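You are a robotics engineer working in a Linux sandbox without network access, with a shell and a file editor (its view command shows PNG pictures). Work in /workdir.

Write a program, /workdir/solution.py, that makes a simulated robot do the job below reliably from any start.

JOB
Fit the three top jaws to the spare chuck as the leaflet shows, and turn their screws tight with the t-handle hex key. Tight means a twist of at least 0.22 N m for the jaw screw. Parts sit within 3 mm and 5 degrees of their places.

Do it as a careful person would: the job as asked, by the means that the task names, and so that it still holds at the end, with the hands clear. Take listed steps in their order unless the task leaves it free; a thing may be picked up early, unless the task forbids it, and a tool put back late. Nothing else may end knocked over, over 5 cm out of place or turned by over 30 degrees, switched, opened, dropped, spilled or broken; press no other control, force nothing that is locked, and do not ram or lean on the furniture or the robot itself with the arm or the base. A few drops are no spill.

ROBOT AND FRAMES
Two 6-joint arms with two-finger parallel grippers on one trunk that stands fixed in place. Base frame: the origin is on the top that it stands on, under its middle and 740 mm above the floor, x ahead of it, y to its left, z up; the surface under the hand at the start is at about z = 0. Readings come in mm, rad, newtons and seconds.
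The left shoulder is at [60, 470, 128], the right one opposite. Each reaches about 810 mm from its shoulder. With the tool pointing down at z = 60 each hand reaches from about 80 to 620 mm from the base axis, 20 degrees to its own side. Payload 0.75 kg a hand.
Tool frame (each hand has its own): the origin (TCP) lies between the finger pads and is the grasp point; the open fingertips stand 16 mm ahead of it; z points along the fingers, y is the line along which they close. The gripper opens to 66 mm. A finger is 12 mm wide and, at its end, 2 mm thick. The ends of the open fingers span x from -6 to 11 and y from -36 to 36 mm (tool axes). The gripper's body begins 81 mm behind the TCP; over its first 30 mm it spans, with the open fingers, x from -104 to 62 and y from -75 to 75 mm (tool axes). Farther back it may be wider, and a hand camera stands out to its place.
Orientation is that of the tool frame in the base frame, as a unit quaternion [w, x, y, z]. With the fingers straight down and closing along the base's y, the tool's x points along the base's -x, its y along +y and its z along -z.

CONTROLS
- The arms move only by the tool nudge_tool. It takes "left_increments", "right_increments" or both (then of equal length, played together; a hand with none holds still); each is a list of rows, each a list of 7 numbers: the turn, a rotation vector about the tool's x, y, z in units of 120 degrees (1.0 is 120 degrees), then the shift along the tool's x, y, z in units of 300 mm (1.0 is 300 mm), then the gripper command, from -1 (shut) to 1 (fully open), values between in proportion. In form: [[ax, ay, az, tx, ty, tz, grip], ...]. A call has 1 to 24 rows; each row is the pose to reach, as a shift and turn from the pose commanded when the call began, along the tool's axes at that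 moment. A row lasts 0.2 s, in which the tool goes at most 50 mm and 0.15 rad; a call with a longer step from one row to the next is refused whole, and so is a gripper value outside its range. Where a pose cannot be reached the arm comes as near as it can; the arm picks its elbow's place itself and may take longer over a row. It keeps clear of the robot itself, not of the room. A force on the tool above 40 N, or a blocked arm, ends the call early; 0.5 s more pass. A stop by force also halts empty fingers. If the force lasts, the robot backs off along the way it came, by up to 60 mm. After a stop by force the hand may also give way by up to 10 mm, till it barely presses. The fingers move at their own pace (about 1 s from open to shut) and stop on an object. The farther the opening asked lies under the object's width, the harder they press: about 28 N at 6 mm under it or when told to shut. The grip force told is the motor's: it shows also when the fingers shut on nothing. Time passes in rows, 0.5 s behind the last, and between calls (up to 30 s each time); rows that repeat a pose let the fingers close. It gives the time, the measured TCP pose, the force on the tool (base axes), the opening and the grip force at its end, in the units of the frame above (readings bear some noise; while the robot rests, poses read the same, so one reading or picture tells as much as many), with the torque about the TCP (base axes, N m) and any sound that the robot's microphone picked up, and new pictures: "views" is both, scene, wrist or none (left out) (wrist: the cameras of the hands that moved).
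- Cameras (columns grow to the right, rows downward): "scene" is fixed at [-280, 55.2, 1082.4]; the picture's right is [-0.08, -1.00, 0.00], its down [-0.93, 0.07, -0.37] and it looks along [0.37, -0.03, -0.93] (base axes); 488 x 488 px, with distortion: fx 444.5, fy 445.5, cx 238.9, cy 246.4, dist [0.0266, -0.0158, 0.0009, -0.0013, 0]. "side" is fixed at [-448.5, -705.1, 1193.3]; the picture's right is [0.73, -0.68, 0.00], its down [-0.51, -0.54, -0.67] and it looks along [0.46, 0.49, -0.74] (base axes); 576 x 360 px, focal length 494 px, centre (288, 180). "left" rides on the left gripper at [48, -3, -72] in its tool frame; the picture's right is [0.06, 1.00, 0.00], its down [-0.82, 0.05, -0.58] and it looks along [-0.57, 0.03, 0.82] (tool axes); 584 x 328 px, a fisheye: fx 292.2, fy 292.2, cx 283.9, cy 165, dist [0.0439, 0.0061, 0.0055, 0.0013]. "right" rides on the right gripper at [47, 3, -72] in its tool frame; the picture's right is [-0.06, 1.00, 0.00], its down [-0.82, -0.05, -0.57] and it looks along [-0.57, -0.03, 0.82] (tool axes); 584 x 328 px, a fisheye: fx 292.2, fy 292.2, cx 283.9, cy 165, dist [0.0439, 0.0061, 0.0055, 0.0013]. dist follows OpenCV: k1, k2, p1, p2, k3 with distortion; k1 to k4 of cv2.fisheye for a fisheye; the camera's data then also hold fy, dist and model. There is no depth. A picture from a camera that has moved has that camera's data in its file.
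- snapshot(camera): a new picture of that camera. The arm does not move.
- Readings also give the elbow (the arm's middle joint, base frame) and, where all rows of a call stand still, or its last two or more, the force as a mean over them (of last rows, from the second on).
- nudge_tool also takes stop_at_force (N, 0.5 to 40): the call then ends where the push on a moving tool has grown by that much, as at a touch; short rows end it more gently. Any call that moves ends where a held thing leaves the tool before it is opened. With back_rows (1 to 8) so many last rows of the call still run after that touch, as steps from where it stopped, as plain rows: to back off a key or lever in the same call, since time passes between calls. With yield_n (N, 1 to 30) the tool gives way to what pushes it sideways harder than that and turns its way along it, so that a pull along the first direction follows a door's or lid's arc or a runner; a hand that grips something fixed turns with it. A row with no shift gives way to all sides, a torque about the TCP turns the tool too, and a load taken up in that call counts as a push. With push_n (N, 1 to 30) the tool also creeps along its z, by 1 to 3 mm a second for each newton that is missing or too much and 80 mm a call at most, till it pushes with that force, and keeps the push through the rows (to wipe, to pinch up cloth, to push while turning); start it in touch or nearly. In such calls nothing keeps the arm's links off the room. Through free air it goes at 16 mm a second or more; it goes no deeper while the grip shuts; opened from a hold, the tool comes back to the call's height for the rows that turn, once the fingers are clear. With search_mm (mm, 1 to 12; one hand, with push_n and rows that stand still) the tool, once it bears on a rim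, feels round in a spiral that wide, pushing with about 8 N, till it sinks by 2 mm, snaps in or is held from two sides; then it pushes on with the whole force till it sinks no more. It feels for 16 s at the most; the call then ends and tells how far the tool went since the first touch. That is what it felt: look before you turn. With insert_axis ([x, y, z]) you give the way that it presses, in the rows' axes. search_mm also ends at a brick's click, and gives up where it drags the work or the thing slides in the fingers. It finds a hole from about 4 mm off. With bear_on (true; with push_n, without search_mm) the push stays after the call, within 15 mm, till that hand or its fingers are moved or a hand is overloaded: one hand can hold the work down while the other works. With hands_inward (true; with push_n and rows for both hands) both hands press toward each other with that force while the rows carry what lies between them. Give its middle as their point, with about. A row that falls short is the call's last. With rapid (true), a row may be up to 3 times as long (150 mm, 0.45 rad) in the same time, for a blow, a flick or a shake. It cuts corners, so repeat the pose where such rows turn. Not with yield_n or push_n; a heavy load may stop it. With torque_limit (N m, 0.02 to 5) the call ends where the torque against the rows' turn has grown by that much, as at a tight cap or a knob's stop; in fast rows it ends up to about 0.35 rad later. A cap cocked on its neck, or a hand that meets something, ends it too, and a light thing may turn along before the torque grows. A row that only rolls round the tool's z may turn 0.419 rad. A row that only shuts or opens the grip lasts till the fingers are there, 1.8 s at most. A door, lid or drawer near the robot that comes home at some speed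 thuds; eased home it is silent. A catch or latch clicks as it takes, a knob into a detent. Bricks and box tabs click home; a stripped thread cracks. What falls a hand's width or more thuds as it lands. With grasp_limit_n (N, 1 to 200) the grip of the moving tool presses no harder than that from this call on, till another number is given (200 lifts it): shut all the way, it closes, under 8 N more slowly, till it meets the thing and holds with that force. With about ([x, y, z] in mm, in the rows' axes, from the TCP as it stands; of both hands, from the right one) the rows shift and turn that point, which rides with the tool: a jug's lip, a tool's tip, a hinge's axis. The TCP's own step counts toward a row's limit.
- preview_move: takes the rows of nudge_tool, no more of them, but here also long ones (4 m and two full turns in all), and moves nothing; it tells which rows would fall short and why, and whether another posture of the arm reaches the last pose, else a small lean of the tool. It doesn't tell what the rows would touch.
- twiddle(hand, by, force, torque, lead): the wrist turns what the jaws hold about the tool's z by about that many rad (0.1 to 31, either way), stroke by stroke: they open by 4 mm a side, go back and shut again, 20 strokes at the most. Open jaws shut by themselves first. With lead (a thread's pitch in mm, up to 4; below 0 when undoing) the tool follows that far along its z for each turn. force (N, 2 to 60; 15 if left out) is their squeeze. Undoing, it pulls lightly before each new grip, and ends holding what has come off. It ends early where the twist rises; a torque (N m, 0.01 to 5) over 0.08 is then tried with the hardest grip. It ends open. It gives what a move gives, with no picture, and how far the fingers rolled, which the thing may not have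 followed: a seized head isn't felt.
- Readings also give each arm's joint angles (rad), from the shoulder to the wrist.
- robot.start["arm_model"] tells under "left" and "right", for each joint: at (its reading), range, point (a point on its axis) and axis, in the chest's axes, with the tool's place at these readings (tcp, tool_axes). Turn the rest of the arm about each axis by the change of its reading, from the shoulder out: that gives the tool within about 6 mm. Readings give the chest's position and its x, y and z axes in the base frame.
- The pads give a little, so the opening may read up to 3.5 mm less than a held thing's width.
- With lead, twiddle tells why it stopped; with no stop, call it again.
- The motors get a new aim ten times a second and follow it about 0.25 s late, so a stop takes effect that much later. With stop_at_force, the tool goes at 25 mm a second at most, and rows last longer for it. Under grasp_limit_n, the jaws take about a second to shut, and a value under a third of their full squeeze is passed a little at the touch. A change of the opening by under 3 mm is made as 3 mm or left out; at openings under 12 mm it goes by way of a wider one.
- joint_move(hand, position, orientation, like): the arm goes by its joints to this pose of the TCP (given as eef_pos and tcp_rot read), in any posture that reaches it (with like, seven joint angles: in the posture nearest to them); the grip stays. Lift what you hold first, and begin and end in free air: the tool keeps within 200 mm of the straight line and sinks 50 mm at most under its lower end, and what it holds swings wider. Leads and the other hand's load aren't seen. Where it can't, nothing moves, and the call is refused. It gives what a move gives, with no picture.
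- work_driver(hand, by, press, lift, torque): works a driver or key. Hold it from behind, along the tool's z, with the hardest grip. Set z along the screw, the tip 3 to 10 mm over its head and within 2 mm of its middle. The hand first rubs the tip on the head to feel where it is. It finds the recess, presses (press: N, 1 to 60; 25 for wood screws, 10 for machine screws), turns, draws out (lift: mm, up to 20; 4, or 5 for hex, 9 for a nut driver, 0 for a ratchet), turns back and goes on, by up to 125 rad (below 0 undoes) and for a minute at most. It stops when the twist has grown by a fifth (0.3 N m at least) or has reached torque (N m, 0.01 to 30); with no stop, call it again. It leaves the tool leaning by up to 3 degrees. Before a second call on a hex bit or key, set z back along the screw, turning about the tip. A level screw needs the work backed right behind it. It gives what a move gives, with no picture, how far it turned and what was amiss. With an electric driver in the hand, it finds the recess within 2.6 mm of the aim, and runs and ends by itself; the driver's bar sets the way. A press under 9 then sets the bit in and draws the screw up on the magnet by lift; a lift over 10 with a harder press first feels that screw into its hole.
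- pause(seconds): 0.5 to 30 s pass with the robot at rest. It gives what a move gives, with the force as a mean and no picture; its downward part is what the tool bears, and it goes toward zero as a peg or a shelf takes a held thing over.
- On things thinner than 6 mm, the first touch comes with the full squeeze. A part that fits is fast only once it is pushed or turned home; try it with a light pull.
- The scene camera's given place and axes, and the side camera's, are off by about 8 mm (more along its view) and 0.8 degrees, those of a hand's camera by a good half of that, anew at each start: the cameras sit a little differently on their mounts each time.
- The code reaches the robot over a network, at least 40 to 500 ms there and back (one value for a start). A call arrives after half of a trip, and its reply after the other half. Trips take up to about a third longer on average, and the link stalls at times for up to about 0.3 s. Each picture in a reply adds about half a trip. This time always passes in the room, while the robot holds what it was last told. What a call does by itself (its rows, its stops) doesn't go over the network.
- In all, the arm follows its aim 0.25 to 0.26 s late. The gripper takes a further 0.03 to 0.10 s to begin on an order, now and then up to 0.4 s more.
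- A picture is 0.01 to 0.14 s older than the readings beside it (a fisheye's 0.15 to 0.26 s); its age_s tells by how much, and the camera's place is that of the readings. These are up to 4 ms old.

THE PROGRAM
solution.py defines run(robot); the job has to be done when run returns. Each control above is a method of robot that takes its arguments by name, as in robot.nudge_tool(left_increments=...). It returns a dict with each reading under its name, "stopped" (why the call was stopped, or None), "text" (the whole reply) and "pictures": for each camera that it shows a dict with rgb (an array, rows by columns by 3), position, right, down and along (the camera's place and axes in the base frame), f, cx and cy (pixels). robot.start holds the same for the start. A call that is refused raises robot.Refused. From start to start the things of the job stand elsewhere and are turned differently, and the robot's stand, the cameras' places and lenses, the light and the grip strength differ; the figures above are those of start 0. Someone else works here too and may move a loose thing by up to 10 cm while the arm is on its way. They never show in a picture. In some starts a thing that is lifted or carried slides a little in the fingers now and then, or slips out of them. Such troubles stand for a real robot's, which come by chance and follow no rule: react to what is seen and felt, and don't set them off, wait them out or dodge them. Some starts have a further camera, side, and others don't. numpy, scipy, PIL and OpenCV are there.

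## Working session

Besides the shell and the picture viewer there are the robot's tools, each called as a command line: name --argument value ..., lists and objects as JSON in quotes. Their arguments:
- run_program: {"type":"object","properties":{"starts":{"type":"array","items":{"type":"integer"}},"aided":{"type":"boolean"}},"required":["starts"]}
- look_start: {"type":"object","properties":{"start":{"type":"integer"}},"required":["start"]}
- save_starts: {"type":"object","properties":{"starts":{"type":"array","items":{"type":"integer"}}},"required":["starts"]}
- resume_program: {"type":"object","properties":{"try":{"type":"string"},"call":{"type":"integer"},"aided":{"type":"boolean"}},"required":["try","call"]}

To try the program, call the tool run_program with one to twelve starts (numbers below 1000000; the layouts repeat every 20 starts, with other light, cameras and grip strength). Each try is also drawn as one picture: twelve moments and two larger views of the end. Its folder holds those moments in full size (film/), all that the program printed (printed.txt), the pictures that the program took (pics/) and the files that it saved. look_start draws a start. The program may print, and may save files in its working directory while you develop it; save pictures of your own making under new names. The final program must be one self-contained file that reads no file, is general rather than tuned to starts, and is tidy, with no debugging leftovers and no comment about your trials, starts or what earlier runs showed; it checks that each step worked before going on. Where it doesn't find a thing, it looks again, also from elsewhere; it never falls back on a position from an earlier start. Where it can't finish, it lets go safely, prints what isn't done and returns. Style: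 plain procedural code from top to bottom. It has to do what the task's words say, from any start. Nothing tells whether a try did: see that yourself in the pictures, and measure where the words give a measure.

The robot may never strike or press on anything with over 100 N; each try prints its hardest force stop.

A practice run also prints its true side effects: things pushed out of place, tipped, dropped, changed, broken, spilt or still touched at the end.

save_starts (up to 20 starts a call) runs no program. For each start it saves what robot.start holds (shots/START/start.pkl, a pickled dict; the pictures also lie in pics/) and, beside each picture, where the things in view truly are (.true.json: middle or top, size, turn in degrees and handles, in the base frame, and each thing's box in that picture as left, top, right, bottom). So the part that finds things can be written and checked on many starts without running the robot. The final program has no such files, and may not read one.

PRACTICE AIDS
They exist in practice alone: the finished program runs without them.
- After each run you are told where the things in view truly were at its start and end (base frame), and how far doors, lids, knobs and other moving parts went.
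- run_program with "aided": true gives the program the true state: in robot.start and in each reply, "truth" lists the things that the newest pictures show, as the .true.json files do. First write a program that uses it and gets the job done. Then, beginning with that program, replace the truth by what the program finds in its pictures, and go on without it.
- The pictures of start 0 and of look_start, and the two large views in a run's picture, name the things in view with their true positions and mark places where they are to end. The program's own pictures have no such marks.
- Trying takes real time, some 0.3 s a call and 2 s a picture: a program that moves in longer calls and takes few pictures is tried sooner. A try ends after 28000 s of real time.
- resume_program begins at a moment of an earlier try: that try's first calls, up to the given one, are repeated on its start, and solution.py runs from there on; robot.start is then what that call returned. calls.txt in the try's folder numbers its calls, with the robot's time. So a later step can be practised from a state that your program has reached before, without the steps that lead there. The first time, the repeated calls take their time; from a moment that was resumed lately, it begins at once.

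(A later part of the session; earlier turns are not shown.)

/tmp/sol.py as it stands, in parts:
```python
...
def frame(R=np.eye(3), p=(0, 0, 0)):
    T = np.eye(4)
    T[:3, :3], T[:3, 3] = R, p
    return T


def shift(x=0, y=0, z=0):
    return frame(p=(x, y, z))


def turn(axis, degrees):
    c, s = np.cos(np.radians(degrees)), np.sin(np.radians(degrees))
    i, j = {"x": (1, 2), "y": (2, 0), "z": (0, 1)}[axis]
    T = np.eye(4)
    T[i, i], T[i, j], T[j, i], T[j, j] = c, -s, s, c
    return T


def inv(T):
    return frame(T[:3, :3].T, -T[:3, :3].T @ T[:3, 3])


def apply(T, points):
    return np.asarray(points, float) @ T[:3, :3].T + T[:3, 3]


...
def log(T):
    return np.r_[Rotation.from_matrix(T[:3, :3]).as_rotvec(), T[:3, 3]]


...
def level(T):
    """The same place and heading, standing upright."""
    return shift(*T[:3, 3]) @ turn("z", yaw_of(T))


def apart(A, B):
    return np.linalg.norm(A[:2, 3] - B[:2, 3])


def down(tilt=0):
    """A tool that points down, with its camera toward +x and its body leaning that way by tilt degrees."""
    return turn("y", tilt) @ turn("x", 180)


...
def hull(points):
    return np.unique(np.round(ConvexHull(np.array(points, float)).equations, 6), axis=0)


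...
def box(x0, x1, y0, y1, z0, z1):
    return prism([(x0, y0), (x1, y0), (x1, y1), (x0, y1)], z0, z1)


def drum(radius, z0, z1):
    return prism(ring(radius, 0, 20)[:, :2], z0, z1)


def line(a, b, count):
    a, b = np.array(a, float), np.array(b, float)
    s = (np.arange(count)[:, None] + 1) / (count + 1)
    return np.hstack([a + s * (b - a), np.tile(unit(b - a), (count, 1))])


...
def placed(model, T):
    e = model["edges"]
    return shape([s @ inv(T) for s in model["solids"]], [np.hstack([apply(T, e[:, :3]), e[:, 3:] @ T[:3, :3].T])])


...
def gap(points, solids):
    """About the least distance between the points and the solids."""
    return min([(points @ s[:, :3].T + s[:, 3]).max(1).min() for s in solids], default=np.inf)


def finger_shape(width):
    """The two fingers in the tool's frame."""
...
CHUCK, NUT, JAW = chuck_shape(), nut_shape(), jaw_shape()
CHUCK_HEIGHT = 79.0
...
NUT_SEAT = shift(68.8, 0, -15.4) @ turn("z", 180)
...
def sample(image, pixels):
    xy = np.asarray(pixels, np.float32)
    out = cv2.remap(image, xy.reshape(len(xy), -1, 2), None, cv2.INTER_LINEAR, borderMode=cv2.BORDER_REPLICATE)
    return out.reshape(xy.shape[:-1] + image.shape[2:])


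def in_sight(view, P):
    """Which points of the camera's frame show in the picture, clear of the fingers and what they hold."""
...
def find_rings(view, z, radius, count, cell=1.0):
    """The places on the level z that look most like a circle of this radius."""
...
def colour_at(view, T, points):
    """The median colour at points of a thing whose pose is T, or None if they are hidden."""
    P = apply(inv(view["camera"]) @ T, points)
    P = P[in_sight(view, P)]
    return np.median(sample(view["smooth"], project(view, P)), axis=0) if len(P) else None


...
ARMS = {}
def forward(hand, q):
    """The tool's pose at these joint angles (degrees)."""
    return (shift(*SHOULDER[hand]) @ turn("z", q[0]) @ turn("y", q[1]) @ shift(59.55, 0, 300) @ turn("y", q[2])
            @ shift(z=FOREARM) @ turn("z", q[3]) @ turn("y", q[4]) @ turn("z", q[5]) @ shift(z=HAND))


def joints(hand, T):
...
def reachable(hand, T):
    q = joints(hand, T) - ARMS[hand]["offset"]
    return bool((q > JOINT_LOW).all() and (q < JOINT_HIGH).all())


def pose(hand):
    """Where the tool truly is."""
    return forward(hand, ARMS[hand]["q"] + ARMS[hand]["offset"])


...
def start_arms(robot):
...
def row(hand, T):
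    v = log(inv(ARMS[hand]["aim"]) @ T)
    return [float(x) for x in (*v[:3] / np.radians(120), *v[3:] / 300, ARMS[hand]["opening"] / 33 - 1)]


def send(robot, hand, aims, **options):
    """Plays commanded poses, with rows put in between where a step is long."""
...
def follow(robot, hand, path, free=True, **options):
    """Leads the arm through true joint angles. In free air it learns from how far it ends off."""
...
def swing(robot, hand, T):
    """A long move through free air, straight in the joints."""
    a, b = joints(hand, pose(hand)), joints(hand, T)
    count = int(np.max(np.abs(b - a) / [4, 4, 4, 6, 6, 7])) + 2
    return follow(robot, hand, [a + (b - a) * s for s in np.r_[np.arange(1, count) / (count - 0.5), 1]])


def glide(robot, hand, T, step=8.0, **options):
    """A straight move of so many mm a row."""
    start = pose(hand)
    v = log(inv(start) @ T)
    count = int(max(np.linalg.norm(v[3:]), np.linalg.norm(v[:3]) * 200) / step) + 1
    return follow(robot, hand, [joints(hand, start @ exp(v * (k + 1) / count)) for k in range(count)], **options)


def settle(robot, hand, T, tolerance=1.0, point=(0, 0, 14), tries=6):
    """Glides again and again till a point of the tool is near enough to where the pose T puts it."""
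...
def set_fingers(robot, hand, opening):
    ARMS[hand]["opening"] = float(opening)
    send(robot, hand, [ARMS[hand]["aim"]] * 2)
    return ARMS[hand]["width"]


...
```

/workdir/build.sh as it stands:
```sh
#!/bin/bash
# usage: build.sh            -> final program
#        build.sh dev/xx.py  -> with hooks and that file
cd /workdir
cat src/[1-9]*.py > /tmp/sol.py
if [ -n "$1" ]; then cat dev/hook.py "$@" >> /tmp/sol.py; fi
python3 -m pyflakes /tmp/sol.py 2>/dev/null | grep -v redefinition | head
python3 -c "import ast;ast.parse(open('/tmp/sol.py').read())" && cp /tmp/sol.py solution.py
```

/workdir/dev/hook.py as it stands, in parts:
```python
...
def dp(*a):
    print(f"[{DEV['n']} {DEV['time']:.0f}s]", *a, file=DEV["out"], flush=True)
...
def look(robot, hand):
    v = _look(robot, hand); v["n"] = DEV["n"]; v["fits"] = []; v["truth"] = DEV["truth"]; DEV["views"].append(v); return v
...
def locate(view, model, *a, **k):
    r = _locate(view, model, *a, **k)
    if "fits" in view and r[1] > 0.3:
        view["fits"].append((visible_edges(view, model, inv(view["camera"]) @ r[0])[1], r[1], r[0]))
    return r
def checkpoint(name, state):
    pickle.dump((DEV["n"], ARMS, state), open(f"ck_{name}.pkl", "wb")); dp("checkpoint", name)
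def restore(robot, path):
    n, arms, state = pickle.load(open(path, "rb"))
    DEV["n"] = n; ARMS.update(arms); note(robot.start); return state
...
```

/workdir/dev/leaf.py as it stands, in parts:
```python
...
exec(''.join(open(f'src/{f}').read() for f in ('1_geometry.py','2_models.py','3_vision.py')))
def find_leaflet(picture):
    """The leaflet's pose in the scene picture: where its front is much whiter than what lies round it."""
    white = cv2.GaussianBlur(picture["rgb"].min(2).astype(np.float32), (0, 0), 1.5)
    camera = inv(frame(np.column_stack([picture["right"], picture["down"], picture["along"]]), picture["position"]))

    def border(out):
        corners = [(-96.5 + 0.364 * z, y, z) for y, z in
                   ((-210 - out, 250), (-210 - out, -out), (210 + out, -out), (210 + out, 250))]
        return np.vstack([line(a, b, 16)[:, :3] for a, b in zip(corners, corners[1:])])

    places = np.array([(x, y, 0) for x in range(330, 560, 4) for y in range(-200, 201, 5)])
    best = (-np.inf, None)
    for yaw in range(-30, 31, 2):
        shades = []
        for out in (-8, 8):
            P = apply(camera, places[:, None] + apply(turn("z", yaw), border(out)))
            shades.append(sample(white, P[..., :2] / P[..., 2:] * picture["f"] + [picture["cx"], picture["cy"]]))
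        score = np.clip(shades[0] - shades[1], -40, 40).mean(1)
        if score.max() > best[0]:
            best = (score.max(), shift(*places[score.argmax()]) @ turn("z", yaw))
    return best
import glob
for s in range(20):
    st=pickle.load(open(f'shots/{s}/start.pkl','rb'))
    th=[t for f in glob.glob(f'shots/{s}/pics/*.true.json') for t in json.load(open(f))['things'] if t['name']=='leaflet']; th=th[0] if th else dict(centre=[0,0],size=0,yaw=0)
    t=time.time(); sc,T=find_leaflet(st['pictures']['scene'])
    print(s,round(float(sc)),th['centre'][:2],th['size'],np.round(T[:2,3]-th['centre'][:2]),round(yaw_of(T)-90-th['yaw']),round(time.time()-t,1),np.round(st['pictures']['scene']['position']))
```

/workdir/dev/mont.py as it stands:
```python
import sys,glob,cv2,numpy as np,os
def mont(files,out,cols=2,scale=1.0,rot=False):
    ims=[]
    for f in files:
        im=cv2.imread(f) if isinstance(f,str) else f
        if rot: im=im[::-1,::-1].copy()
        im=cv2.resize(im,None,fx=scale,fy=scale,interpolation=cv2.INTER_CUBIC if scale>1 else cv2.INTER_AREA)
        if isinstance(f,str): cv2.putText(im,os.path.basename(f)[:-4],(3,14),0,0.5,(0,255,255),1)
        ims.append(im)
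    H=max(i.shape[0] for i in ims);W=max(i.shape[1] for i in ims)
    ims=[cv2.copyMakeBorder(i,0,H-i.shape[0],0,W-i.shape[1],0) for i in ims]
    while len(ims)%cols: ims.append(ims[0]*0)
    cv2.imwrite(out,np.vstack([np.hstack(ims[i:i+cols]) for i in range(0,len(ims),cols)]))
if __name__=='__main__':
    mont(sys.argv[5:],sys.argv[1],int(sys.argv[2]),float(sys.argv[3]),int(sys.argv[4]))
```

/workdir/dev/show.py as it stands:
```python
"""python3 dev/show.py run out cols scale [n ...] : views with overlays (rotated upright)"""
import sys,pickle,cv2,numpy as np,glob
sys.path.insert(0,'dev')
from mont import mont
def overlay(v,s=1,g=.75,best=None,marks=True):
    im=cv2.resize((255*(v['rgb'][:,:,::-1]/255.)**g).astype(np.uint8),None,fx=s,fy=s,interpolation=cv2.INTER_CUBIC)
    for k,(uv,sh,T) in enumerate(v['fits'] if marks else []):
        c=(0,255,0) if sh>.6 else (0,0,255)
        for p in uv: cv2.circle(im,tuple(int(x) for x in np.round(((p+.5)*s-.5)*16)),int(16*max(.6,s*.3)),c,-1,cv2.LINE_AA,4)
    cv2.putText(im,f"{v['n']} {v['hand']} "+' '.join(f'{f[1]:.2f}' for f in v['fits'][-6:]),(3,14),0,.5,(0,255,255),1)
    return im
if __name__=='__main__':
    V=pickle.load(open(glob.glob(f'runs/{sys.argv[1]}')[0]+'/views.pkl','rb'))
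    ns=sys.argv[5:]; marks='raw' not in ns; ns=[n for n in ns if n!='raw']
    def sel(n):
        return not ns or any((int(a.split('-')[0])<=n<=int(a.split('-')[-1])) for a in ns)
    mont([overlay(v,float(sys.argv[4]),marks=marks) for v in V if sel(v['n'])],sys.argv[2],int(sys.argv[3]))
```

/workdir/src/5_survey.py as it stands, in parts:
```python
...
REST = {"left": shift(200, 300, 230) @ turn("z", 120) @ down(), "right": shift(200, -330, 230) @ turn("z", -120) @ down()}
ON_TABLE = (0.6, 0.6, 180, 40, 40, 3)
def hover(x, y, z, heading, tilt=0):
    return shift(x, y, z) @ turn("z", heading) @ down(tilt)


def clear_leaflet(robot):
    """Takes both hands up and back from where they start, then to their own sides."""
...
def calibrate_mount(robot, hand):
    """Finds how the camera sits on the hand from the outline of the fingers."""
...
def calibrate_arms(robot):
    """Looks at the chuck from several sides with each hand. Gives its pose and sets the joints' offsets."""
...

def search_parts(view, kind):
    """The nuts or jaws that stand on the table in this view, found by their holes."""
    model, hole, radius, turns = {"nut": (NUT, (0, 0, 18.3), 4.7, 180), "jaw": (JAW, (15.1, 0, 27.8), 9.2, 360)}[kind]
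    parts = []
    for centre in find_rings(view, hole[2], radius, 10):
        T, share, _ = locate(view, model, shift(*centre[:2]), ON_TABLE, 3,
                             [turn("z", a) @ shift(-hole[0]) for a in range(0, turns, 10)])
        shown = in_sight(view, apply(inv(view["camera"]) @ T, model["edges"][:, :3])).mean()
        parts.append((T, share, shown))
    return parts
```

View /workdir/v/a.png

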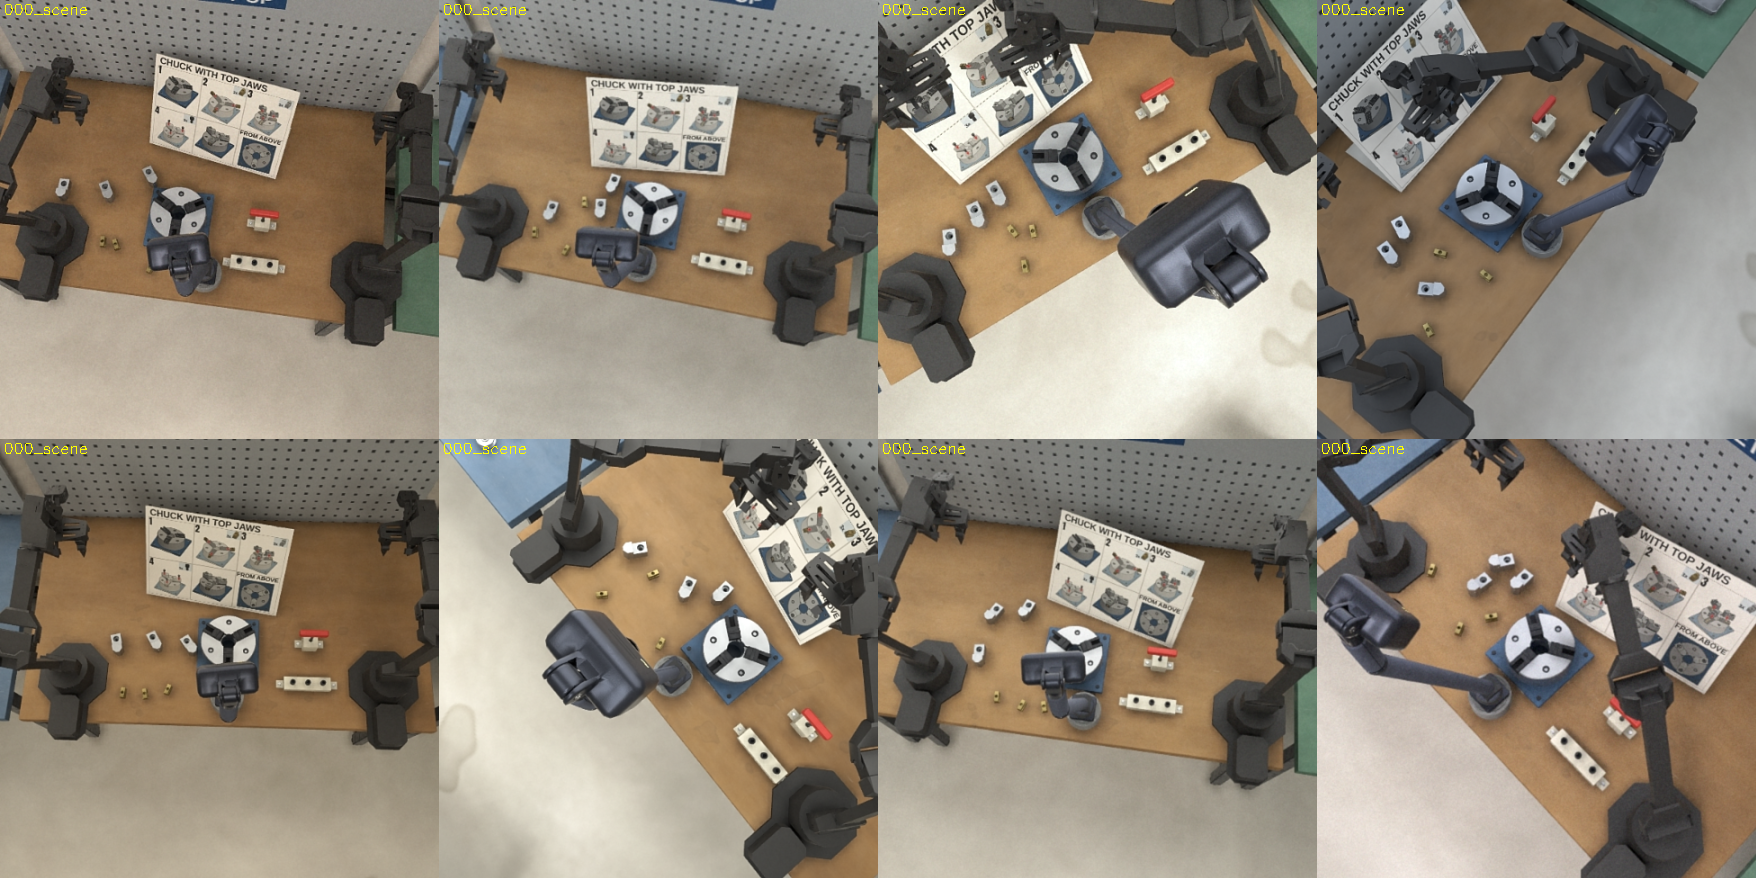

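```bash
cd /workdir; python3 - <<'E'
import re
s=open('src/5_survey.py').read()
i=s.index('def search_parts')
s=s[:i]+'''def find_leaflet(picture):
    """The leaflet's pose in the scene picture: where its front is much whiter than what lies round it."""
    white = cv2.GaussianBlur(picture["rgb"].min(2).astype(np.float32), (0, 0), 1.5)
    camera = inv(frame(np.column_stack([picture["right"], picture["down"], picture["along"]]), picture["position"]))
    places = np.array([(x, y, 0) for x in range(300, 580, 4) for y in range(-220, 221, 5)])
    found = []
    for yaw in range(-30, 31, 2):
        shades = []
        for out in (-8, 8):
            corners = [(-96.5 + 0.364 * z, side * (210 + out), z)
                       for side, z in ((-1, 250), (-1, -out), (1, -out), (1, 250))]
            border = np.vstack([line(a, b, 16)[:, :3] for a, b in zip(corners, corners[1:])])
            P = apply(camera, places[:, None] + apply(turn("z", yaw), border))
            shades.append(sample(white, P[..., :2] / P[..., 2:] * picture["f"] + [picture["cx"], picture["cy"]]))
        score = np.clip(shades[0] - shades[1], -40, 40).mean(1)
        found.append((score.max(), shift(*places[score.argmax()]) @ turn("z", yaw)))
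    return max(found, key=lambda item: item[0])


def is_brass(view, T):
    colour = colour_at(view, T, [(x, y, 18.3) for x in (-12, -10, -8, 8, 10, 12) for y in (-2, 0, 2)])
    return colour is not None and colour[2] < 0.87 * colour[1]


def search_parts(view, kind, chuck):
    """The nuts or jaws that stand on the table in this view, found by their holes. The clearest come first."""
    model, hole, radius, turns = {"nut": (NUT, (0, 0, 18.3), 4.7, 180), "jaw": (JAW, (15.1, 0, 27.8), 9.2, 360)}[kind]
    found = []
    for centre in find_rings(view, hole[2], radius, 12):
        if np.abs(centre[:2] - chuck[:2, 3]).max() < 90 or np.linalg.norm(centre - view["camera"][:3, 3]) > 330:
            continue
        T, share, _ = locate(view, model, shift(*centre[:2]), ON_TABLE, 3,
                             [turn("z", a) @ shift(-hole[0]) for a in range(0, turns, 10)])
        shown = in_sight(view, apply(inv(view["camera"]) @ T, model["edges"][:, :3])).mean()
        if share > 0.62 and shown > 0.6 and is_brass(view, T) == (kind == "nut"):
            found.append((share, level(T)))
    parts = []
    for _, T in sorted(found, key=lambda item: -item[0]):
        if all(apart(T, other) > 18 for other in parts):
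            parts.append(T)
    return parts


def note_parts(view, world):
    """Brings the lists of loose nuts and jaws up to date with what this view shows."""
    for kind in ("nut", "jaw"):
        seen = search_parts(view, kind, world["chuck"])
        world[kind] = seen + [T for T in world[kind] if all(apart(T, other) > 18 for other in seen)]


def survey(robot, world, wanted):
    """Looks over the left side of the table till as many nuts and jaws are known as wanted."""
    y0 = world["chuck"][1, 3]
    places = [(x, y, heading) for x, heading, ys in (
        (150, 90, (330, 240, 150, 410)), (70, 110, (300, 220, 150)), (220, 80, (150, 250, 350, 440)),
        (170, 170, (350, 240, 140)), (90, 170, (170, 270)), (150, 10, (170, 280, 370)),
        (170, 120, (y0 + 60, y0 - 20))) for y in ys]
    for x, y, heading in places:
        if all(len(world[kind]) >= count for kind, count in wanted.items()):
            break
        if travel(robot, world, "left", hover(x, y, 155, heading, -5)):
            note_parts(look(robot, "left"), world)
'''
open('src/5_survey.py','w').write(s)
E
cat > src/6_handling.py <<'E'
# ------------------------------------------------------------------ moving among things

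TRAVEL_HEIGHT = 175
POST = [drum(56, 0, 45), drum(32, 0, 120)]


def hand_points(opening):
    """Points all over the hand, in the tool's frame."""
    h = opening / 2
    points = [(x, side * y, 13.8 - 53.8 * s) for s in np.linspace(0, 1, 12) for side in (1, -1)
              for x in (8.3 + 10.7 * s, 3.4 - 4.5 * s, -1.5 - 19.8 * s) for y in (h + 4 * s, h + 2 + 23.2 * s)]
    for bounds in (((-29, 29), (-h - 27, h + 27), (-66, -38)), ((-25, 25), (-76, 76), (-105, -66)),
                   ((20, 62), (-12, 12), (-90, -62)), ((-104, -25), (-24, 24), (-145, -85)),
                   ((-35, 35), (-35, 35), (-235, -105))):
        grid = np.meshgrid(*[np.linspace(a, b, int((b - a) / 16) + 2) for a, b in bounds])
        points += list(np.stack(grid, -1).reshape(-1, 3))
    return np.array(points)


def furniture(world):
    """The solids that stay where they are. The leaflet is made larger by what its place may be off."""
    stand = hull([(x, y, z) for y in (-230, 230) for x, z in ((-118, 0), (118, 0), (-20, 275), (20, 275))])
    chuck = shift(*world["chuck"][:2, 3])
    return POST + [stand @ inv(world["leaflet"]), drum(84, 0, CHUCK_HEIGHT + 3) @ inv(chuck),
                   box(-96, 96, -96, 96, 0, 12) @ inv(chuck)]


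def parts_around(world, but=None):
    return [solid @ inv(T) for model, poses in ((NUT, world["nut"]), (JAW, world["jaw"] + world["fitted"]))
            for T in poses if T is not but for solid in model["solids"]]


def room(poses, opening, solids):
    """How far the hand keeps from the solids in these poses."""
    points = hand_points(opening)
    return gap(np.vstack([apply(T, points) for T in poses]), solids)


def between(hand, A, B, count):
    a, b = joints(hand, A), joints(hand, B)
    return [forward(hand, a + (b - a) * (k + 1) / count) for k in range(count)]


def allowed(robot, hand, poses):
    """Whether the arm can pass through these poses, clear of the robot itself."""
    if not all(reachable(hand, T) for T in poses):
        return False
    rows = [row(hand, forward(hand, joints(hand, T) - ARMS[hand]["offset"])) for T in poses]
    try:
        return "every row is in reach" in robot.preview_move(**{hand + "_increments": rows})["text"]
    except robot.Refused:
        return False


def route(robot, world, hand, T, then=()):
    """Waypoints up, over and down to T that keep clear of things, or None. then: poses that are to follow."""
    now = pose(hand)
    up, over = (shift(z=max(0, TRAVEL_HEIGHT - X[2, 3])) @ X for X in (now, T))
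    if not all(reachable(hand, X) for X in (over, T, *then)):
        return None
    hub = REST[hand][:3, 3] * [0.8, 0.8, 0.85]
    for middle in ([], [frame(up[:3, :3], hub), frame(over[:3, :3], hub)]):
        stops = [up, *middle, over]
        path = [X for A, B in zip(stops, stops[1:]) for X in between(hand, A, B, 5)]
        least = min(10, room([up, over], 66, furniture(world)) - 2)
        if room(path, 66, furniture(world)) > max(least, -5) and allowed(robot, hand, [up, *path, T, *then]):
            return stops + [T]
    return None


def travel(robot, world, hand, T):
    stops = route(robot, world, hand, T)
    if stops is None:
        return False
    if stops[0][2, 3] > pose(hand)[2, 3] + 3:
        glide(robot, hand, stops[0], step=15)
    for X in stops[1:-1]:
        swing(robot, hand, X)
    glide(robot, hand, T, step=12)
    return True


# ------------------------------------------------------------------ picking nuts and jaws

def nut_grips(tilt):
    """By the back of the neck, from either end. Each is a turn of the part and the tool's pose on it."""
    return [(turn("z", flip), shift(-4, 0, 9.5) @ down(tilt) @ shift(-8.3, 0, -13.8)) for flip in (0, 180)]


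def choose_grip(robot, world, kind, grips, opening):
    """The loose part and the grip that leave the hand most room. Earlier grips are preferred."""
    options = []
    for T in world[kind]:
        solids = furniture(world) + parts_around(world, but=T)
        for rank, (flip, grip) in enumerate(grips):
            line_in = [T @ flip @ grip @ shift(z=-d) for d in (55, 25, 0)]
            space = room(line_in, opening, solids)
            if space > 1:
                options.append((min(space, 12) + 0.01 * min(space, 50) - 0.7 * rank, T, flip, grip, line_in))
    for _, T, flip, grip, line_in in sorted(options, key=lambda item: -item[0]):
        if route(robot, world, "left", line_in[0], line_in[1:]):
            return T, flip, grip
    return None


def see_load(view, model, spread=(0.7, 8, 0.7, 4, 0.5, 4)):
    """Measures how the held part lies in the fingers. Gives the share of its edges that were found."""
    arm = ARMS[view["hand"]]
    fingers = placed(finger_shape(view["width"]), inv(arm["mount"]))["solids"]
    T, share, _ = locate(dict(view, blocked=fingers), model, view["tool"] @ arm["load"], spread, 12,
                         [turn("y", a) @ shift(z=z) for a in (-10, 0, 10) for z in (-3, 0, 3)])
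    if share > 0.5:
        arm["load"] = inv(view["tool"]) @ T
    view["blocked"] = fingers + placed(model, inv(arm["mount"]) @ arm["load"])["solids"]
    return share


def pick(robot, world, kind, grips):
    """Takes a loose nut or jaw with the left hand and lifts it. Gives whether it is held."""
    hand, arm = "left", ARMS["left"]
    model, width, opening = {"nut": (NUT, 11.5, 29), "jaw": (JAW, 29.8, 48)}[kind]
    choice = choose_grip(robot, world, kind, grips, opening)
    if choice is None:
        return False
    listed, flip, grip = choice
    part = listed @ flip
    arm["opening"] = opening
    travel(robot, world, hand, part @ grip @ shift(z=-55))
    world[kind] = [T for T in world[kind] if T is not listed]
    for distance in (20, 0):
        view = look(robot, hand)
        T, share, _ = locate(view, model, part, ON_TABLE, 40 if distance else 12, [turn("z", a) for a in (-8, 0, 8)])
        if share < 0.55 or apart(T, part) > 12:
            glide(robot, hand, pose(hand) @ shift(z=-45))
            note_parts(look(robot, hand), world)
            return False
        part = level(T)
        glide(robot, hand, part @ grip @ shift(z=-distance), step=6)
    settle(robot, hand, part @ grip, tries=4)
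    arm["load"] = inv(pose(hand)) @ part
    held = abs(set_fingers(robot, hand, 0) - (width - 1.2)) < 2.5
    if held:
        glide(robot, hand, shift(z=12) @ pose(hand), step=4)
        held = see_load(look(robot, hand), model) > 0.5
    if not held:
        let_go(robot, hand, part @ grip, opening)
        note_parts(look(robot, hand), world)
    return held


def let_go(robot, hand, T, opening, back=60):
    """Goes to T, opens the fingers there and backs off along them."""
    glide(robot, hand, T, step=4, free=False)
    set_fingers(robot, hand, opening)
    ARMS[hand]["load"] = None
    glide(robot, hand, pose(hand) @ shift(z=-back))
E
cat > dev/r2.py <<'E'
def main(robot):
    start_arms(robot)
    world = {"leaflet": find_leaflet(robot.start["pictures"]["scene"])[1], "nut": [], "jaw": [], "fitted": []}
    clear_leaflet(robot)
    for h in ARMS:
        calibrate_mount(robot, h); dp(h, "mount", P(ARMS[h]["mount"]))
    world["chuck"] = chuck = calibrate_arms(robot)
    print("chuck", P(chuck), ARMS["left"]["offset"], ARMS["right"]["offset"])
    survey(robot, world, {"nut": 3, "jaw": 3})
    dp([P(T) for T in world["nut"] + world["jaw"]])
    checkpoint("survey", world)
    dp("pick", pick(robot, world, "nut", nut_grips(28)), ARMS["left"]["width"], P(inv(ARMS["left"]["load"])))
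    checkpoint("picked", world)
    slot = min((chuck @ turn("z", a) for a in (0, 120, 240)), key=lambda T: T[0, 0])
    arm = ARMS["left"]
    for out, z in ((5, 45), (5, 15), (5, 0)):
        T = slot @ shift(29.1 + out, 0, z + 0.5) @ NUT_SEAT @ inv(arm["load"])
        if z > 40: dp("travel", travel(robot, world, "left", T))
        dp("settle", settle(robot, "left", T), P(inv(T) @ pose("left")))
        v = look(robot, "left")
        sh = see_load(v, NUT)
        slot, share, H = locate(v, CHUCK, slot, (1, 1, 2, 5, 5, 4), 15)
        dp("load", round(sh, 2), P(inv(arm["load"])), "slot", round(share, 2), P(slot), "nut in slot", P(inv(slot @ NUT_SEAT) @ pose("left") @ arm["load"]))
    world["slot"] = slot
    checkpoint("mouth", world)
E
./build.sh dev/r2.py
```

```text
(no output)
```

run_program --starts '[8,0]' --aided true

```text
start 8: the program ran to its end; ended at 197 s after 132 calls; force stops 0; side effects: t nut is still touched; picture: runs/010_start8/film.png
truly, at the start (base frame, mm): t-nut middle [15.0, 172.0, 9.0], turned 12.0 degrees; top jaw middle [185.0, 137.0, 20.0], turned 33.0 degrees; t-nut middle [4.0, 232.0, 9.0], turned -18.0 degrees; top jaw middle [177.0, 238.0, 20.0], turned -30.0 degrees; t-nut middle [55.0, 306.0, 9.0], turned -3.0 degrees; top jaw middle [248.0, 365.0, 20.0], turned -26.0 degrees; jaw screw middle [50.0, -195.0, 21.0], turned -90.0 degrees; jaw screw middle [50.0, -240.0, 21.0], turned -90.0 degrees; jaw screw middle [50.0, -285.0, 21.0], turned -90.0 degrees; t-handle hex key middle [180.0, -250.0, 57.0], turned -90.0 degrees
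truly, at the end (base frame, mm): t-nut middle [15.0, 172.0, 9.0], turned 12.0 degrees; top jaw middle [185.0, 137.0, 20.0], turned 33.0 degrees; t-nut middle [58.0, 0.0, 72.0], turned -180.0 degrees; top jaw middle [177.0, 238.0, 20.0], turned -30.0 degrees; t-nut middle [55.0, 306.0, 9.0], turned -3.0 degrees; top jaw middle [248.0, 365.0, 20.0], turned -26.0 degrees; jaw screw middle [50.0, -195.0, 21.0], turned -90.0 degrees; jaw screw middle [50.0, -240.0, 21.0], turned -90.0 degrees; jaw screw middle [50.0, -285.0, 21.0], turned -90.0 degrees; t-handle hex key middle [180.0, -250.0, 57.0], turned -90.0 degrees; leaflet middle [411.0, 35.0, 133.0], turned -82.0 degrees
chuck (160.6,0.8,79.0 yaw -59.4 lean 0.0) [ 0.3 -0.2  0.2 -0.8 -0.1  1. ] [-0.6 -0.2  0.5  2.2 -0.9  2.2]
calls 132 time 196 cpu 14

start 0: the program ran to its end; ended at 204 s after 144 calls; force stops 0; side effects: none; picture: runs/010_start0/film.png
truly, at the start (base frame, mm): t-nut middle [34.0, 176.0, 9.0], turned -36.0 degrees; top jaw middle [206.0, 184.0, 20.0], turned -16.0 degrees; t-nut middle [174.0, 255.0, 9.0], turned -34.0 degrees; top jaw middle [112.0, 175.0, 20.0], turned 20.0 degrees; t-nut middle [177.0, 342.0, 9.0], turned -16.0 degrees; top jaw middle [243.0, 339.0, 20.0], turned -35.0 degrees; jaw screw middle [50.0, -195.0, 21.0], turned -90.0 degrees; jaw screw middle [50.0, -240.0, 21.0], turned -90.0 degrees; jaw screw middle [50.0, -285.0, 21.0], turned -90.0 degrees; t-handle hex key middle [180.0, -250.0, 57.0], turned -90.0 degrees; leaflet middle [463.0, -22.0, 133.0], turned -101.0 degrees
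truly, at the end (base frame, mm): t-nut middle [35.0, 176.0, 9.0], turned -36.0 degrees; top jaw middle [206.0, 184.0, 20.0], turned -16.0 degrees; t-nut middle [174.0, 255.0, 9.0], turned -34.0 degrees; top jaw middle [112.0, 175.0, 20.0], turned 20.0 degrees; t-nut middle [177.0, 342.0, 9.0], turned -16.0 degrees; top jaw middle [243.0, 339.0, 20.0], turned -35.0 degrees; jaw screw middle [50.0, -195.0, 21.0], turned -90.0 degrees; jaw screw middle [50.0, -240.0, 21.0], turned -90.0 degrees; jaw screw middle [50.0, -285.0, 21.0], turned -90.0 degrees; t-handle hex key middle [180.0, -250.0, 57.0], turned -90.0 degrees; leaflet middle [463.0, -22.0, 133.0], turned -101.0 degrees
chuck (158.9,0.0,79.0 yaw 59.6 lean 0.0) [-0.8 -0.3 -0.2  0.4 -1.4  0.1] [ 0.7 -0.2  0.3 -1.4 -0.7 -1.9]
Traceback (most recent call last):
  File "solution.py", line 893, in run
    main(Spy(robot))
    ~~~~^^^^^^^^^^^^
  File "solution.py", line 909, in main
    dp("pick", pick(robot, world, "nut", nut_grips(28)), ARMS["left"]["width"], P(inv(ARMS["left"]["load"])))
                                                                                  ~~~^^^^^^^^^^^^^^^^^^^^^^
  File "solution.py", line 38, in inv
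    return frame(T[:3, :3].T, -T[:3, :3].T @ T[:3, 3])
                 ~^^^^^^^^
TypeError: 'NoneType' object is not subscriptable

calls 144 time 203 cpu 20
```

```bash
cd /workdir; cat runs/010_start8/dev.txt; head -5 runs/010_start0/dev.txt; python3 - <<'E'
import pickle
for r in ('010_start8','010_start0'):
    V=pickle.load(open(f'runs/{r}/views.pkl','rb')); print([v['n'] for v in V])
E
python3 dev/show.py 010_start8 v/a.png 3 1 80-200;python3 dev/show.py 010_start0 v/b.png 3 1 100-200
```

```text
[12 22s] left mount (45.5,-5.9,-68.5 yaw 86.6 lean 34.9)
[25 38s] right mount (39.6,2.0,-72.4 yaw 93.5 lean 35.0)
[88 136s] ['(15.6,171.2,-0.8 yaw 12.7 lean 0.0)', '(6.4,232.3,-0.5 yaw 162.6 lean 0.0)', '(55.7,306.3,-1.3 yaw -2.3 lean 0.0)', '(249.5,368.9,0.2 yaw -25.2 lean 0.0)', '(186.6,138.6,0.7 yaw 34.0 lean 0.0)', '(178.1,239.7,0.5 yaw -29.5 lean 0.0)']
[88 136s] checkpoint survey
[107 160s] pick True 11.5 (-5.2,0.0,24.2 yaw 0.6 lean 152.7)
[107 160s] checkpoint picked
[115 179s] travel True
[118 183s] settle True (-0.2,0.1,0.6 yaw 0.1 lean 0.1)
[120 184s] load 0.86 (-5.3,0.0,24.4 yaw 0.1 lean 151.0) slot 0.0 (160.6,0.8,79.0 yaw -179.4 lean 0.0) nut in slot (-33.7,0.2,45.3 yaw 0.2 lean 1.7)
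[122 187s] settle True (0.5,0.2,-0.3 yaw -0.1 lean 0.2)
[124 188s] load 0.88 (-4.7,0.1,24.7 yaw 0.0 lean 151.6) slot 0.81 (161.2,1.4,79.5 yaw -179.2 lean 0.1) nut in slot (-35.1,-0.8,14.7 yaw -0.0 lean 0.8)
[130 195s] settle True (0.4,-0.1,-0.4 yaw -0.1 lean 0.2)
[132 196s] load 0.81 (-4.5,0.2,24.9 yaw -0.0 lean 151.7) slot 0.86 (161.6,1.4,80.1 yaw -179.4 lean 0.4) nut in slot (-34.0,-0.2,0.2 yaw 0.2 lean 0.6)
[132 196s] checkpoint mouth
[12 22s] left mount (46.5,-3.4,-73.5 yaw 86.6 lean 34.6)
[18 28s] right mount (45.3,1.2,-71.8 yaw 93.5 lean 34.9)
[123 176s] ['(180.4,343.4,1.0 yaw 163.8 lean 0.0)', '(177.6,253.5,-1.5 yaw 144.6 lean 0.0)', '(33.3,175.3,0.3 yaw 143.2 lean 0.0)', '(114.8,175.0,1.3 yaw 19.4 lean 0.0)', '(247.5,337.5,0.8 yaw -35.2 lean 0.0)', '(209.2,182.0,2.0 yaw -16.1 lean 0.0)']
[123 176s] checkpoint survey
[144 203s] Traceback (most recent call last):
[9, 12, 15, 18, 22, 25, 28, 31, 34, 37, 42, 45, 48, 51, 58, 64, 70, 76, 82, 88, 97, 100, 107, 120, 124, 132]
[9, 12, 15, 18, 21, 24, 27, 30, 35, 38, 41, 44, 51, 57, 63, 69, 75, 81, 87, 93, 99, 105, 111, 117, 123, 130, 133, 144]
```

View /workdir/v/a.png

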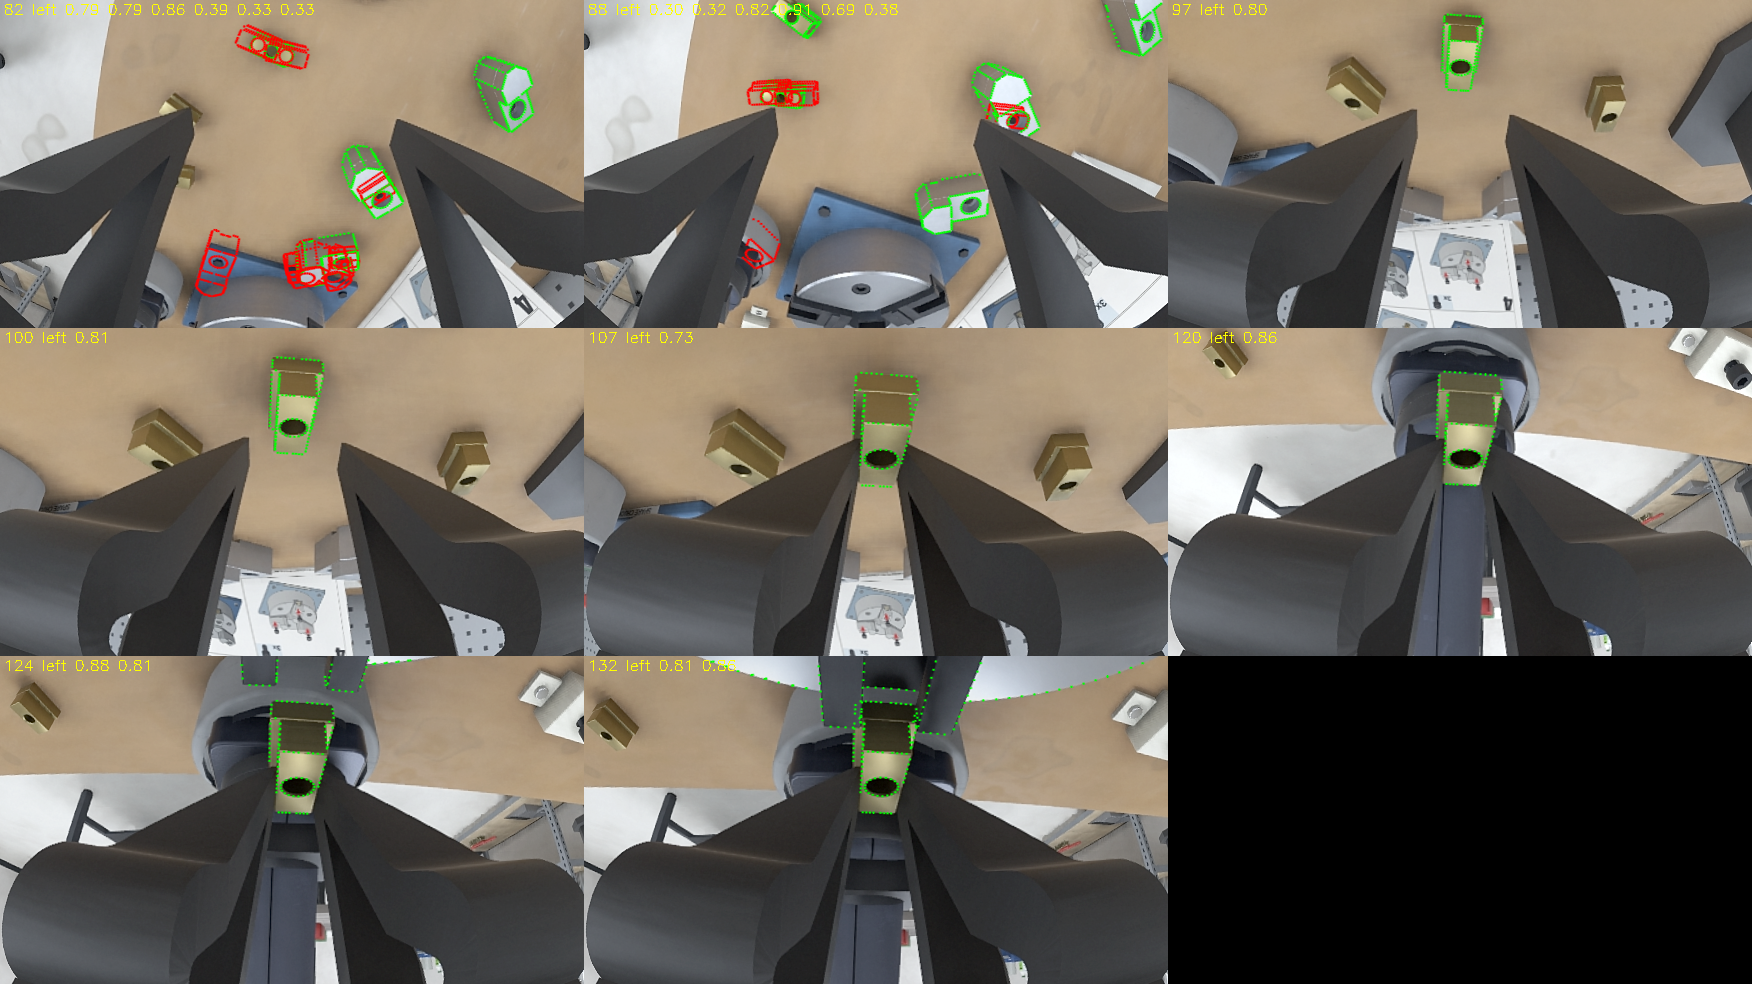

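View /workdir/v/b.png

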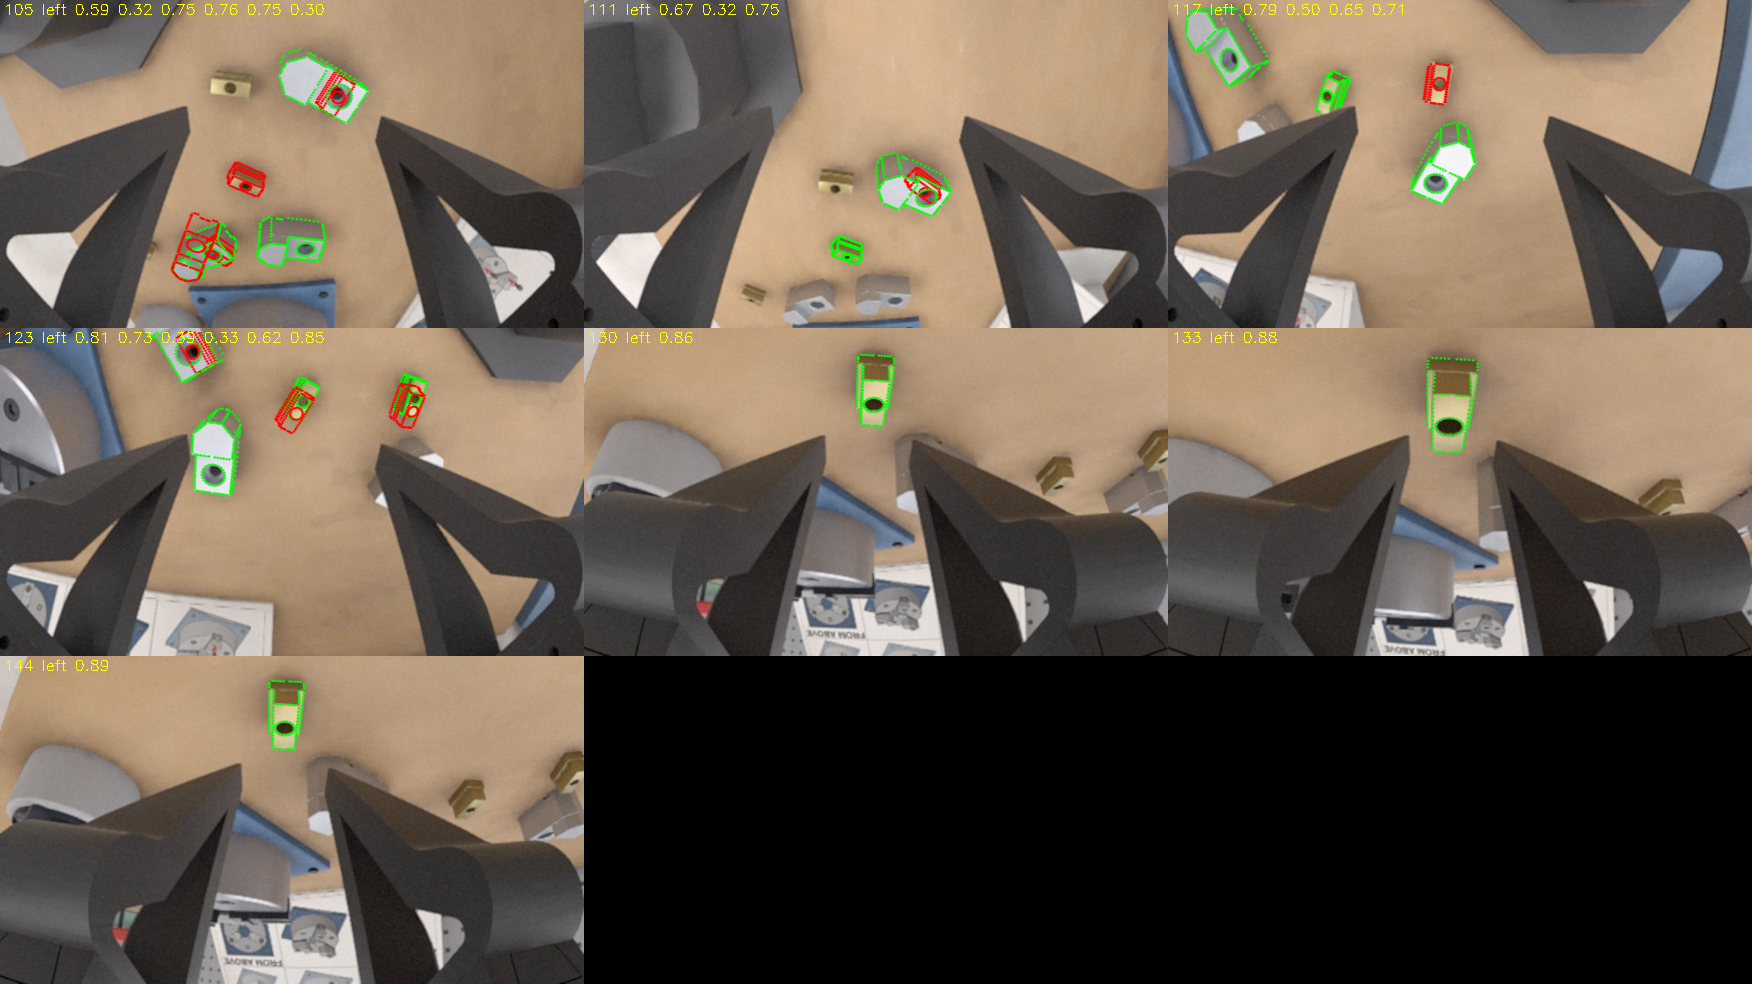

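```bash
cd /workdir; cat > dev/lg.py <<'E'
import pickle,sys,glob,numpy as np
L=pickle.load(open(glob.glob('runs/'+sys.argv[1])[0]+'/log.pkl','rb')); h=sys.argv[2]; a,b=int(sys.argv[3]),int(sys.argv[4])
for n,name,k,r in L:
    if a<=n<=b:
        if 'time' not in r: print(n,name,r['text'][:150] if name!='snapshot' else ''); continue
        rows=k.get(h+'_increments',[])
        extra=[l for l in r['text'].split('\n') if not l.startswith(('time','left_','right_','chest','left joints','right joints'))]
        print(n,name[:5],len(rows),{x:y for x,y in k.items() if 'incr' not in x and x!='seconds'} or '',r['time'],r[h+'_eef_pos'],'F',r[h+'_contact_force'],'w',r[h+'_width'],r[h+'_grip_force'],*extra)
E
python3 dev/lg.py 010_start0 left 130 144; python3 dev/lg.py 010_start8 left 98 108
```

```text
130 snapshot 
131 nudge 7  188.8 [45.2, 184.1, 39.4] F [-0.9, -0.8, 1.9] w 28.9 0.1
132 pause 0  190.0 [45.5, 184.4, 39.0] F [0.0, -0.1, 1.8] w 28.9 0.0
133 snapshot 
134 nudge 4  191.8 [51.9, 180.0, 24.0] F [-1.0, -1.2, 2.5] w 28.9 0.1
135 nudge 2  192.8 [51.9, 180.3, 23.1] F [1.2, 1.7, 0.5] w 28.9 0.1
136 nudge 2  193.9 [50.5, 180.4, 22.8] F [2.2, 2.6, -0.8] w 28.9 0.0
137 nudge 2  194.9 [49.2, 179.2, 24.5] F [0.7, 0.7, -2.9] w 28.9 0.0
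138 nudge 2  196.0 [49.6, 180.1, 23.4] F [-1.3, -4.6, -2.2] w 28.9 0.0
139 nudge 2  197.4 [49.6, 180.5, 23.0] F [-1.7, -2.3, -0.2] w 16.0 28.1
140 nudge 2  198.5 [50.4, 180.0, 24.0] F [1.1, 1.9, -2.1] w 16.0 28.1
141 nudge 2  199.7 [50.5, 179.5, 24.4] F [-0.6, 0.0, -3.9] w 28.9 0.1
142 nudge 9  202.2 [26.1, 197.0, 75.7] F [-0.2, -0.6, -3.7] w 28.9 0.0
143 pause 0  203.3 [25.8, 196.8, 76.2] F [0.5, -0.5, -3.2] w 28.9 0.1
144 snapshot 
98 nudge 7  150.3 [1.6, 232.4, 44.3] F [-0.7, 0.1, 1.9] w 29.0 0.0
99 pause 0  151.4 [1.8, 232.6, 44.0] F [-0.5, 0.6, 2.9] w 29.0 0.0
100 snapshot 
101 nudge 5  153.4 [10.5, 229.5, 27.3] F [-1.3, -0.1, 1.7] w 29.0 0.0
102 nudge 2  154.5 [10.3, 229.7, 25.9] F [2.4, 2.8, 0.4] w 29.0 0.0
103 nudge 2  155.7 [9.6, 229.9, 25.9] F [-2.0, -3.6, -2.0] w 29.0 0.0
104 nudge 2  157.1 [9.1, 229.8, 26.3] F [-1.3, -2.9, 0.5] w 11.5 23.8
105 nudge 5  158.8 [8.3, 229.8, 37.4] F [0.5, 0.7, -4.6] w 11.5 23.9
106 pause 0  159.9 [8.1, 229.5, 37.7] F [-0.8, 0.6, -4.0] w 11.5 24.1
107 snapshot 
108 preview_move left hand would fall short: row 4, 5, 6, 7 (row 4: the arm would meet the robot's body; short by 25.0 mm and 0.297 rad; another posture of the arm rea
```

```bash
cd /workdir; cat > dev/r3.py <<'E'
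def rep(tag, slot):
    dp(tag, P(inv(slot @ NUT_SEAT) @ pose("left") @ ARMS["left"]["load"]), ARMS["left"]["width"])
def main(robot):
    world = restore(robot, "/workdir/runs/010_start8/ck_mouth.pkl"); slot = world["slot"]; arm = ARMS["left"]
    rep("start", slot)
    axis = inv(arm["aim"])[:3, :3] @ -slot[:3, 0]
    r = send(robot, "left", [arm["aim"]], push_n=8, search_mm=3, insert_axis=[float(x) for x in axis])
    print(r["text"][-400:])
    rep("pushed", slot)
    v = look(robot, "left"); sh = see_load(v, NUT)
    slot, share, H = locate(v, CHUCK, slot, (1, 1, 2, 5, 5, 4), 15)
    dp("load", round(sh, 2), P(inv(arm["load"])), "slot", round(share, 2), P(slot)); rep("seen", slot)
    set_fingers(robot, "left", 22); rep("open", slot)
    look(robot, "left")
    send(robot, "left", [shift(z=15) @ arm["aim"]]); rep("up", slot)
    v = look(robot, "left")
    slot, share, H = locate(v, CHUCK, slot, (1, 1, 2, 5, 5, 4), 15)
E
./build.sh dev/r3.py
```

```text
(no output)
```

resume_program --try "010_start8" --call 132 --aided true

```text
start 8: the program ran to its end; ended at 208 s after 9 calls; force stops 0; side effects: none; picture: runs/011_start8/film.png
truly, at the start (base frame, mm): t-nut middle [15.0, 172.0, 9.0], turned 12.0 degrees; top jaw middle [185.0, 137.0, 20.0], turned 33.0 degrees; t-nut middle [4.0, 232.0, 9.0], turned -18.0 degrees; top jaw middle [177.0, 238.0, 20.0], turned -30.0 degrees; t-nut middle [55.0, 306.0, 9.0], turned -3.0 degrees; top jaw middle [248.0, 365.0, 20.0], turned -26.0 degrees; jaw screw middle [50.0, -195.0, 21.0], turned -90.0 degrees; jaw screw middle [50.0, -240.0, 21.0], turned -90.0 degrees; jaw screw middle [50.0, -285.0, 21.0], turned -90.0 degrees; t-handle hex key middle [180.0, -250.0, 57.0], turned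 -90.0 degrees
truly, at the end (base frame, mm): t-nut middle [15.0, 172.0, 9.0], turned 12.0 degrees; top jaw middle [185.0, 137.0, 20.0], turned 33.0 degrees; t-nut middle [75.0, 0.0, 72.0], turned 180.0 degrees; top jaw middle [177.0, 238.0, 20.0], turned -30.0 degrees; t-nut middle [55.0, 306.0, 9.0], turned -3.0 degrees; top jaw middle [248.0, 365.0, 20.0], turned -26.0 degrees; jaw screw middle [50.0, -195.0, 21.0], turned -90.0 degrees; jaw screw middle [50.0, -240.0, 21.0], turned -90.0 degrees; jaw screw middle [50.0, -285.0, 21.0], turned -90.0 degrees; t-handle hex key middle [180.0, -250.0, 57.0], turned -90.0 degrees; leaflet middle [411.0, 35.0, 133.0], turned -82.0 degrees
9, 1.614, -0.258]
right_elbow: [-13.9, -545.0, 415.0]
left joints allow a turn about the tool's z of: [1.047, -4.887]
the left tool went since the first touch: [13.3, -0.6, 0.7]
chest position: [0.1, 0.2, 128.1]
chest axes: [[1.0, 0.0, 0.0], [0.0, 1.0, 0.0], [0.0, 0.0, 1.0]]
stopped in row 1 (left hand): it sank and bears again, or is held from two sides; the commanded pose is now the measured one
calls 141 time 207 cpu 0
```

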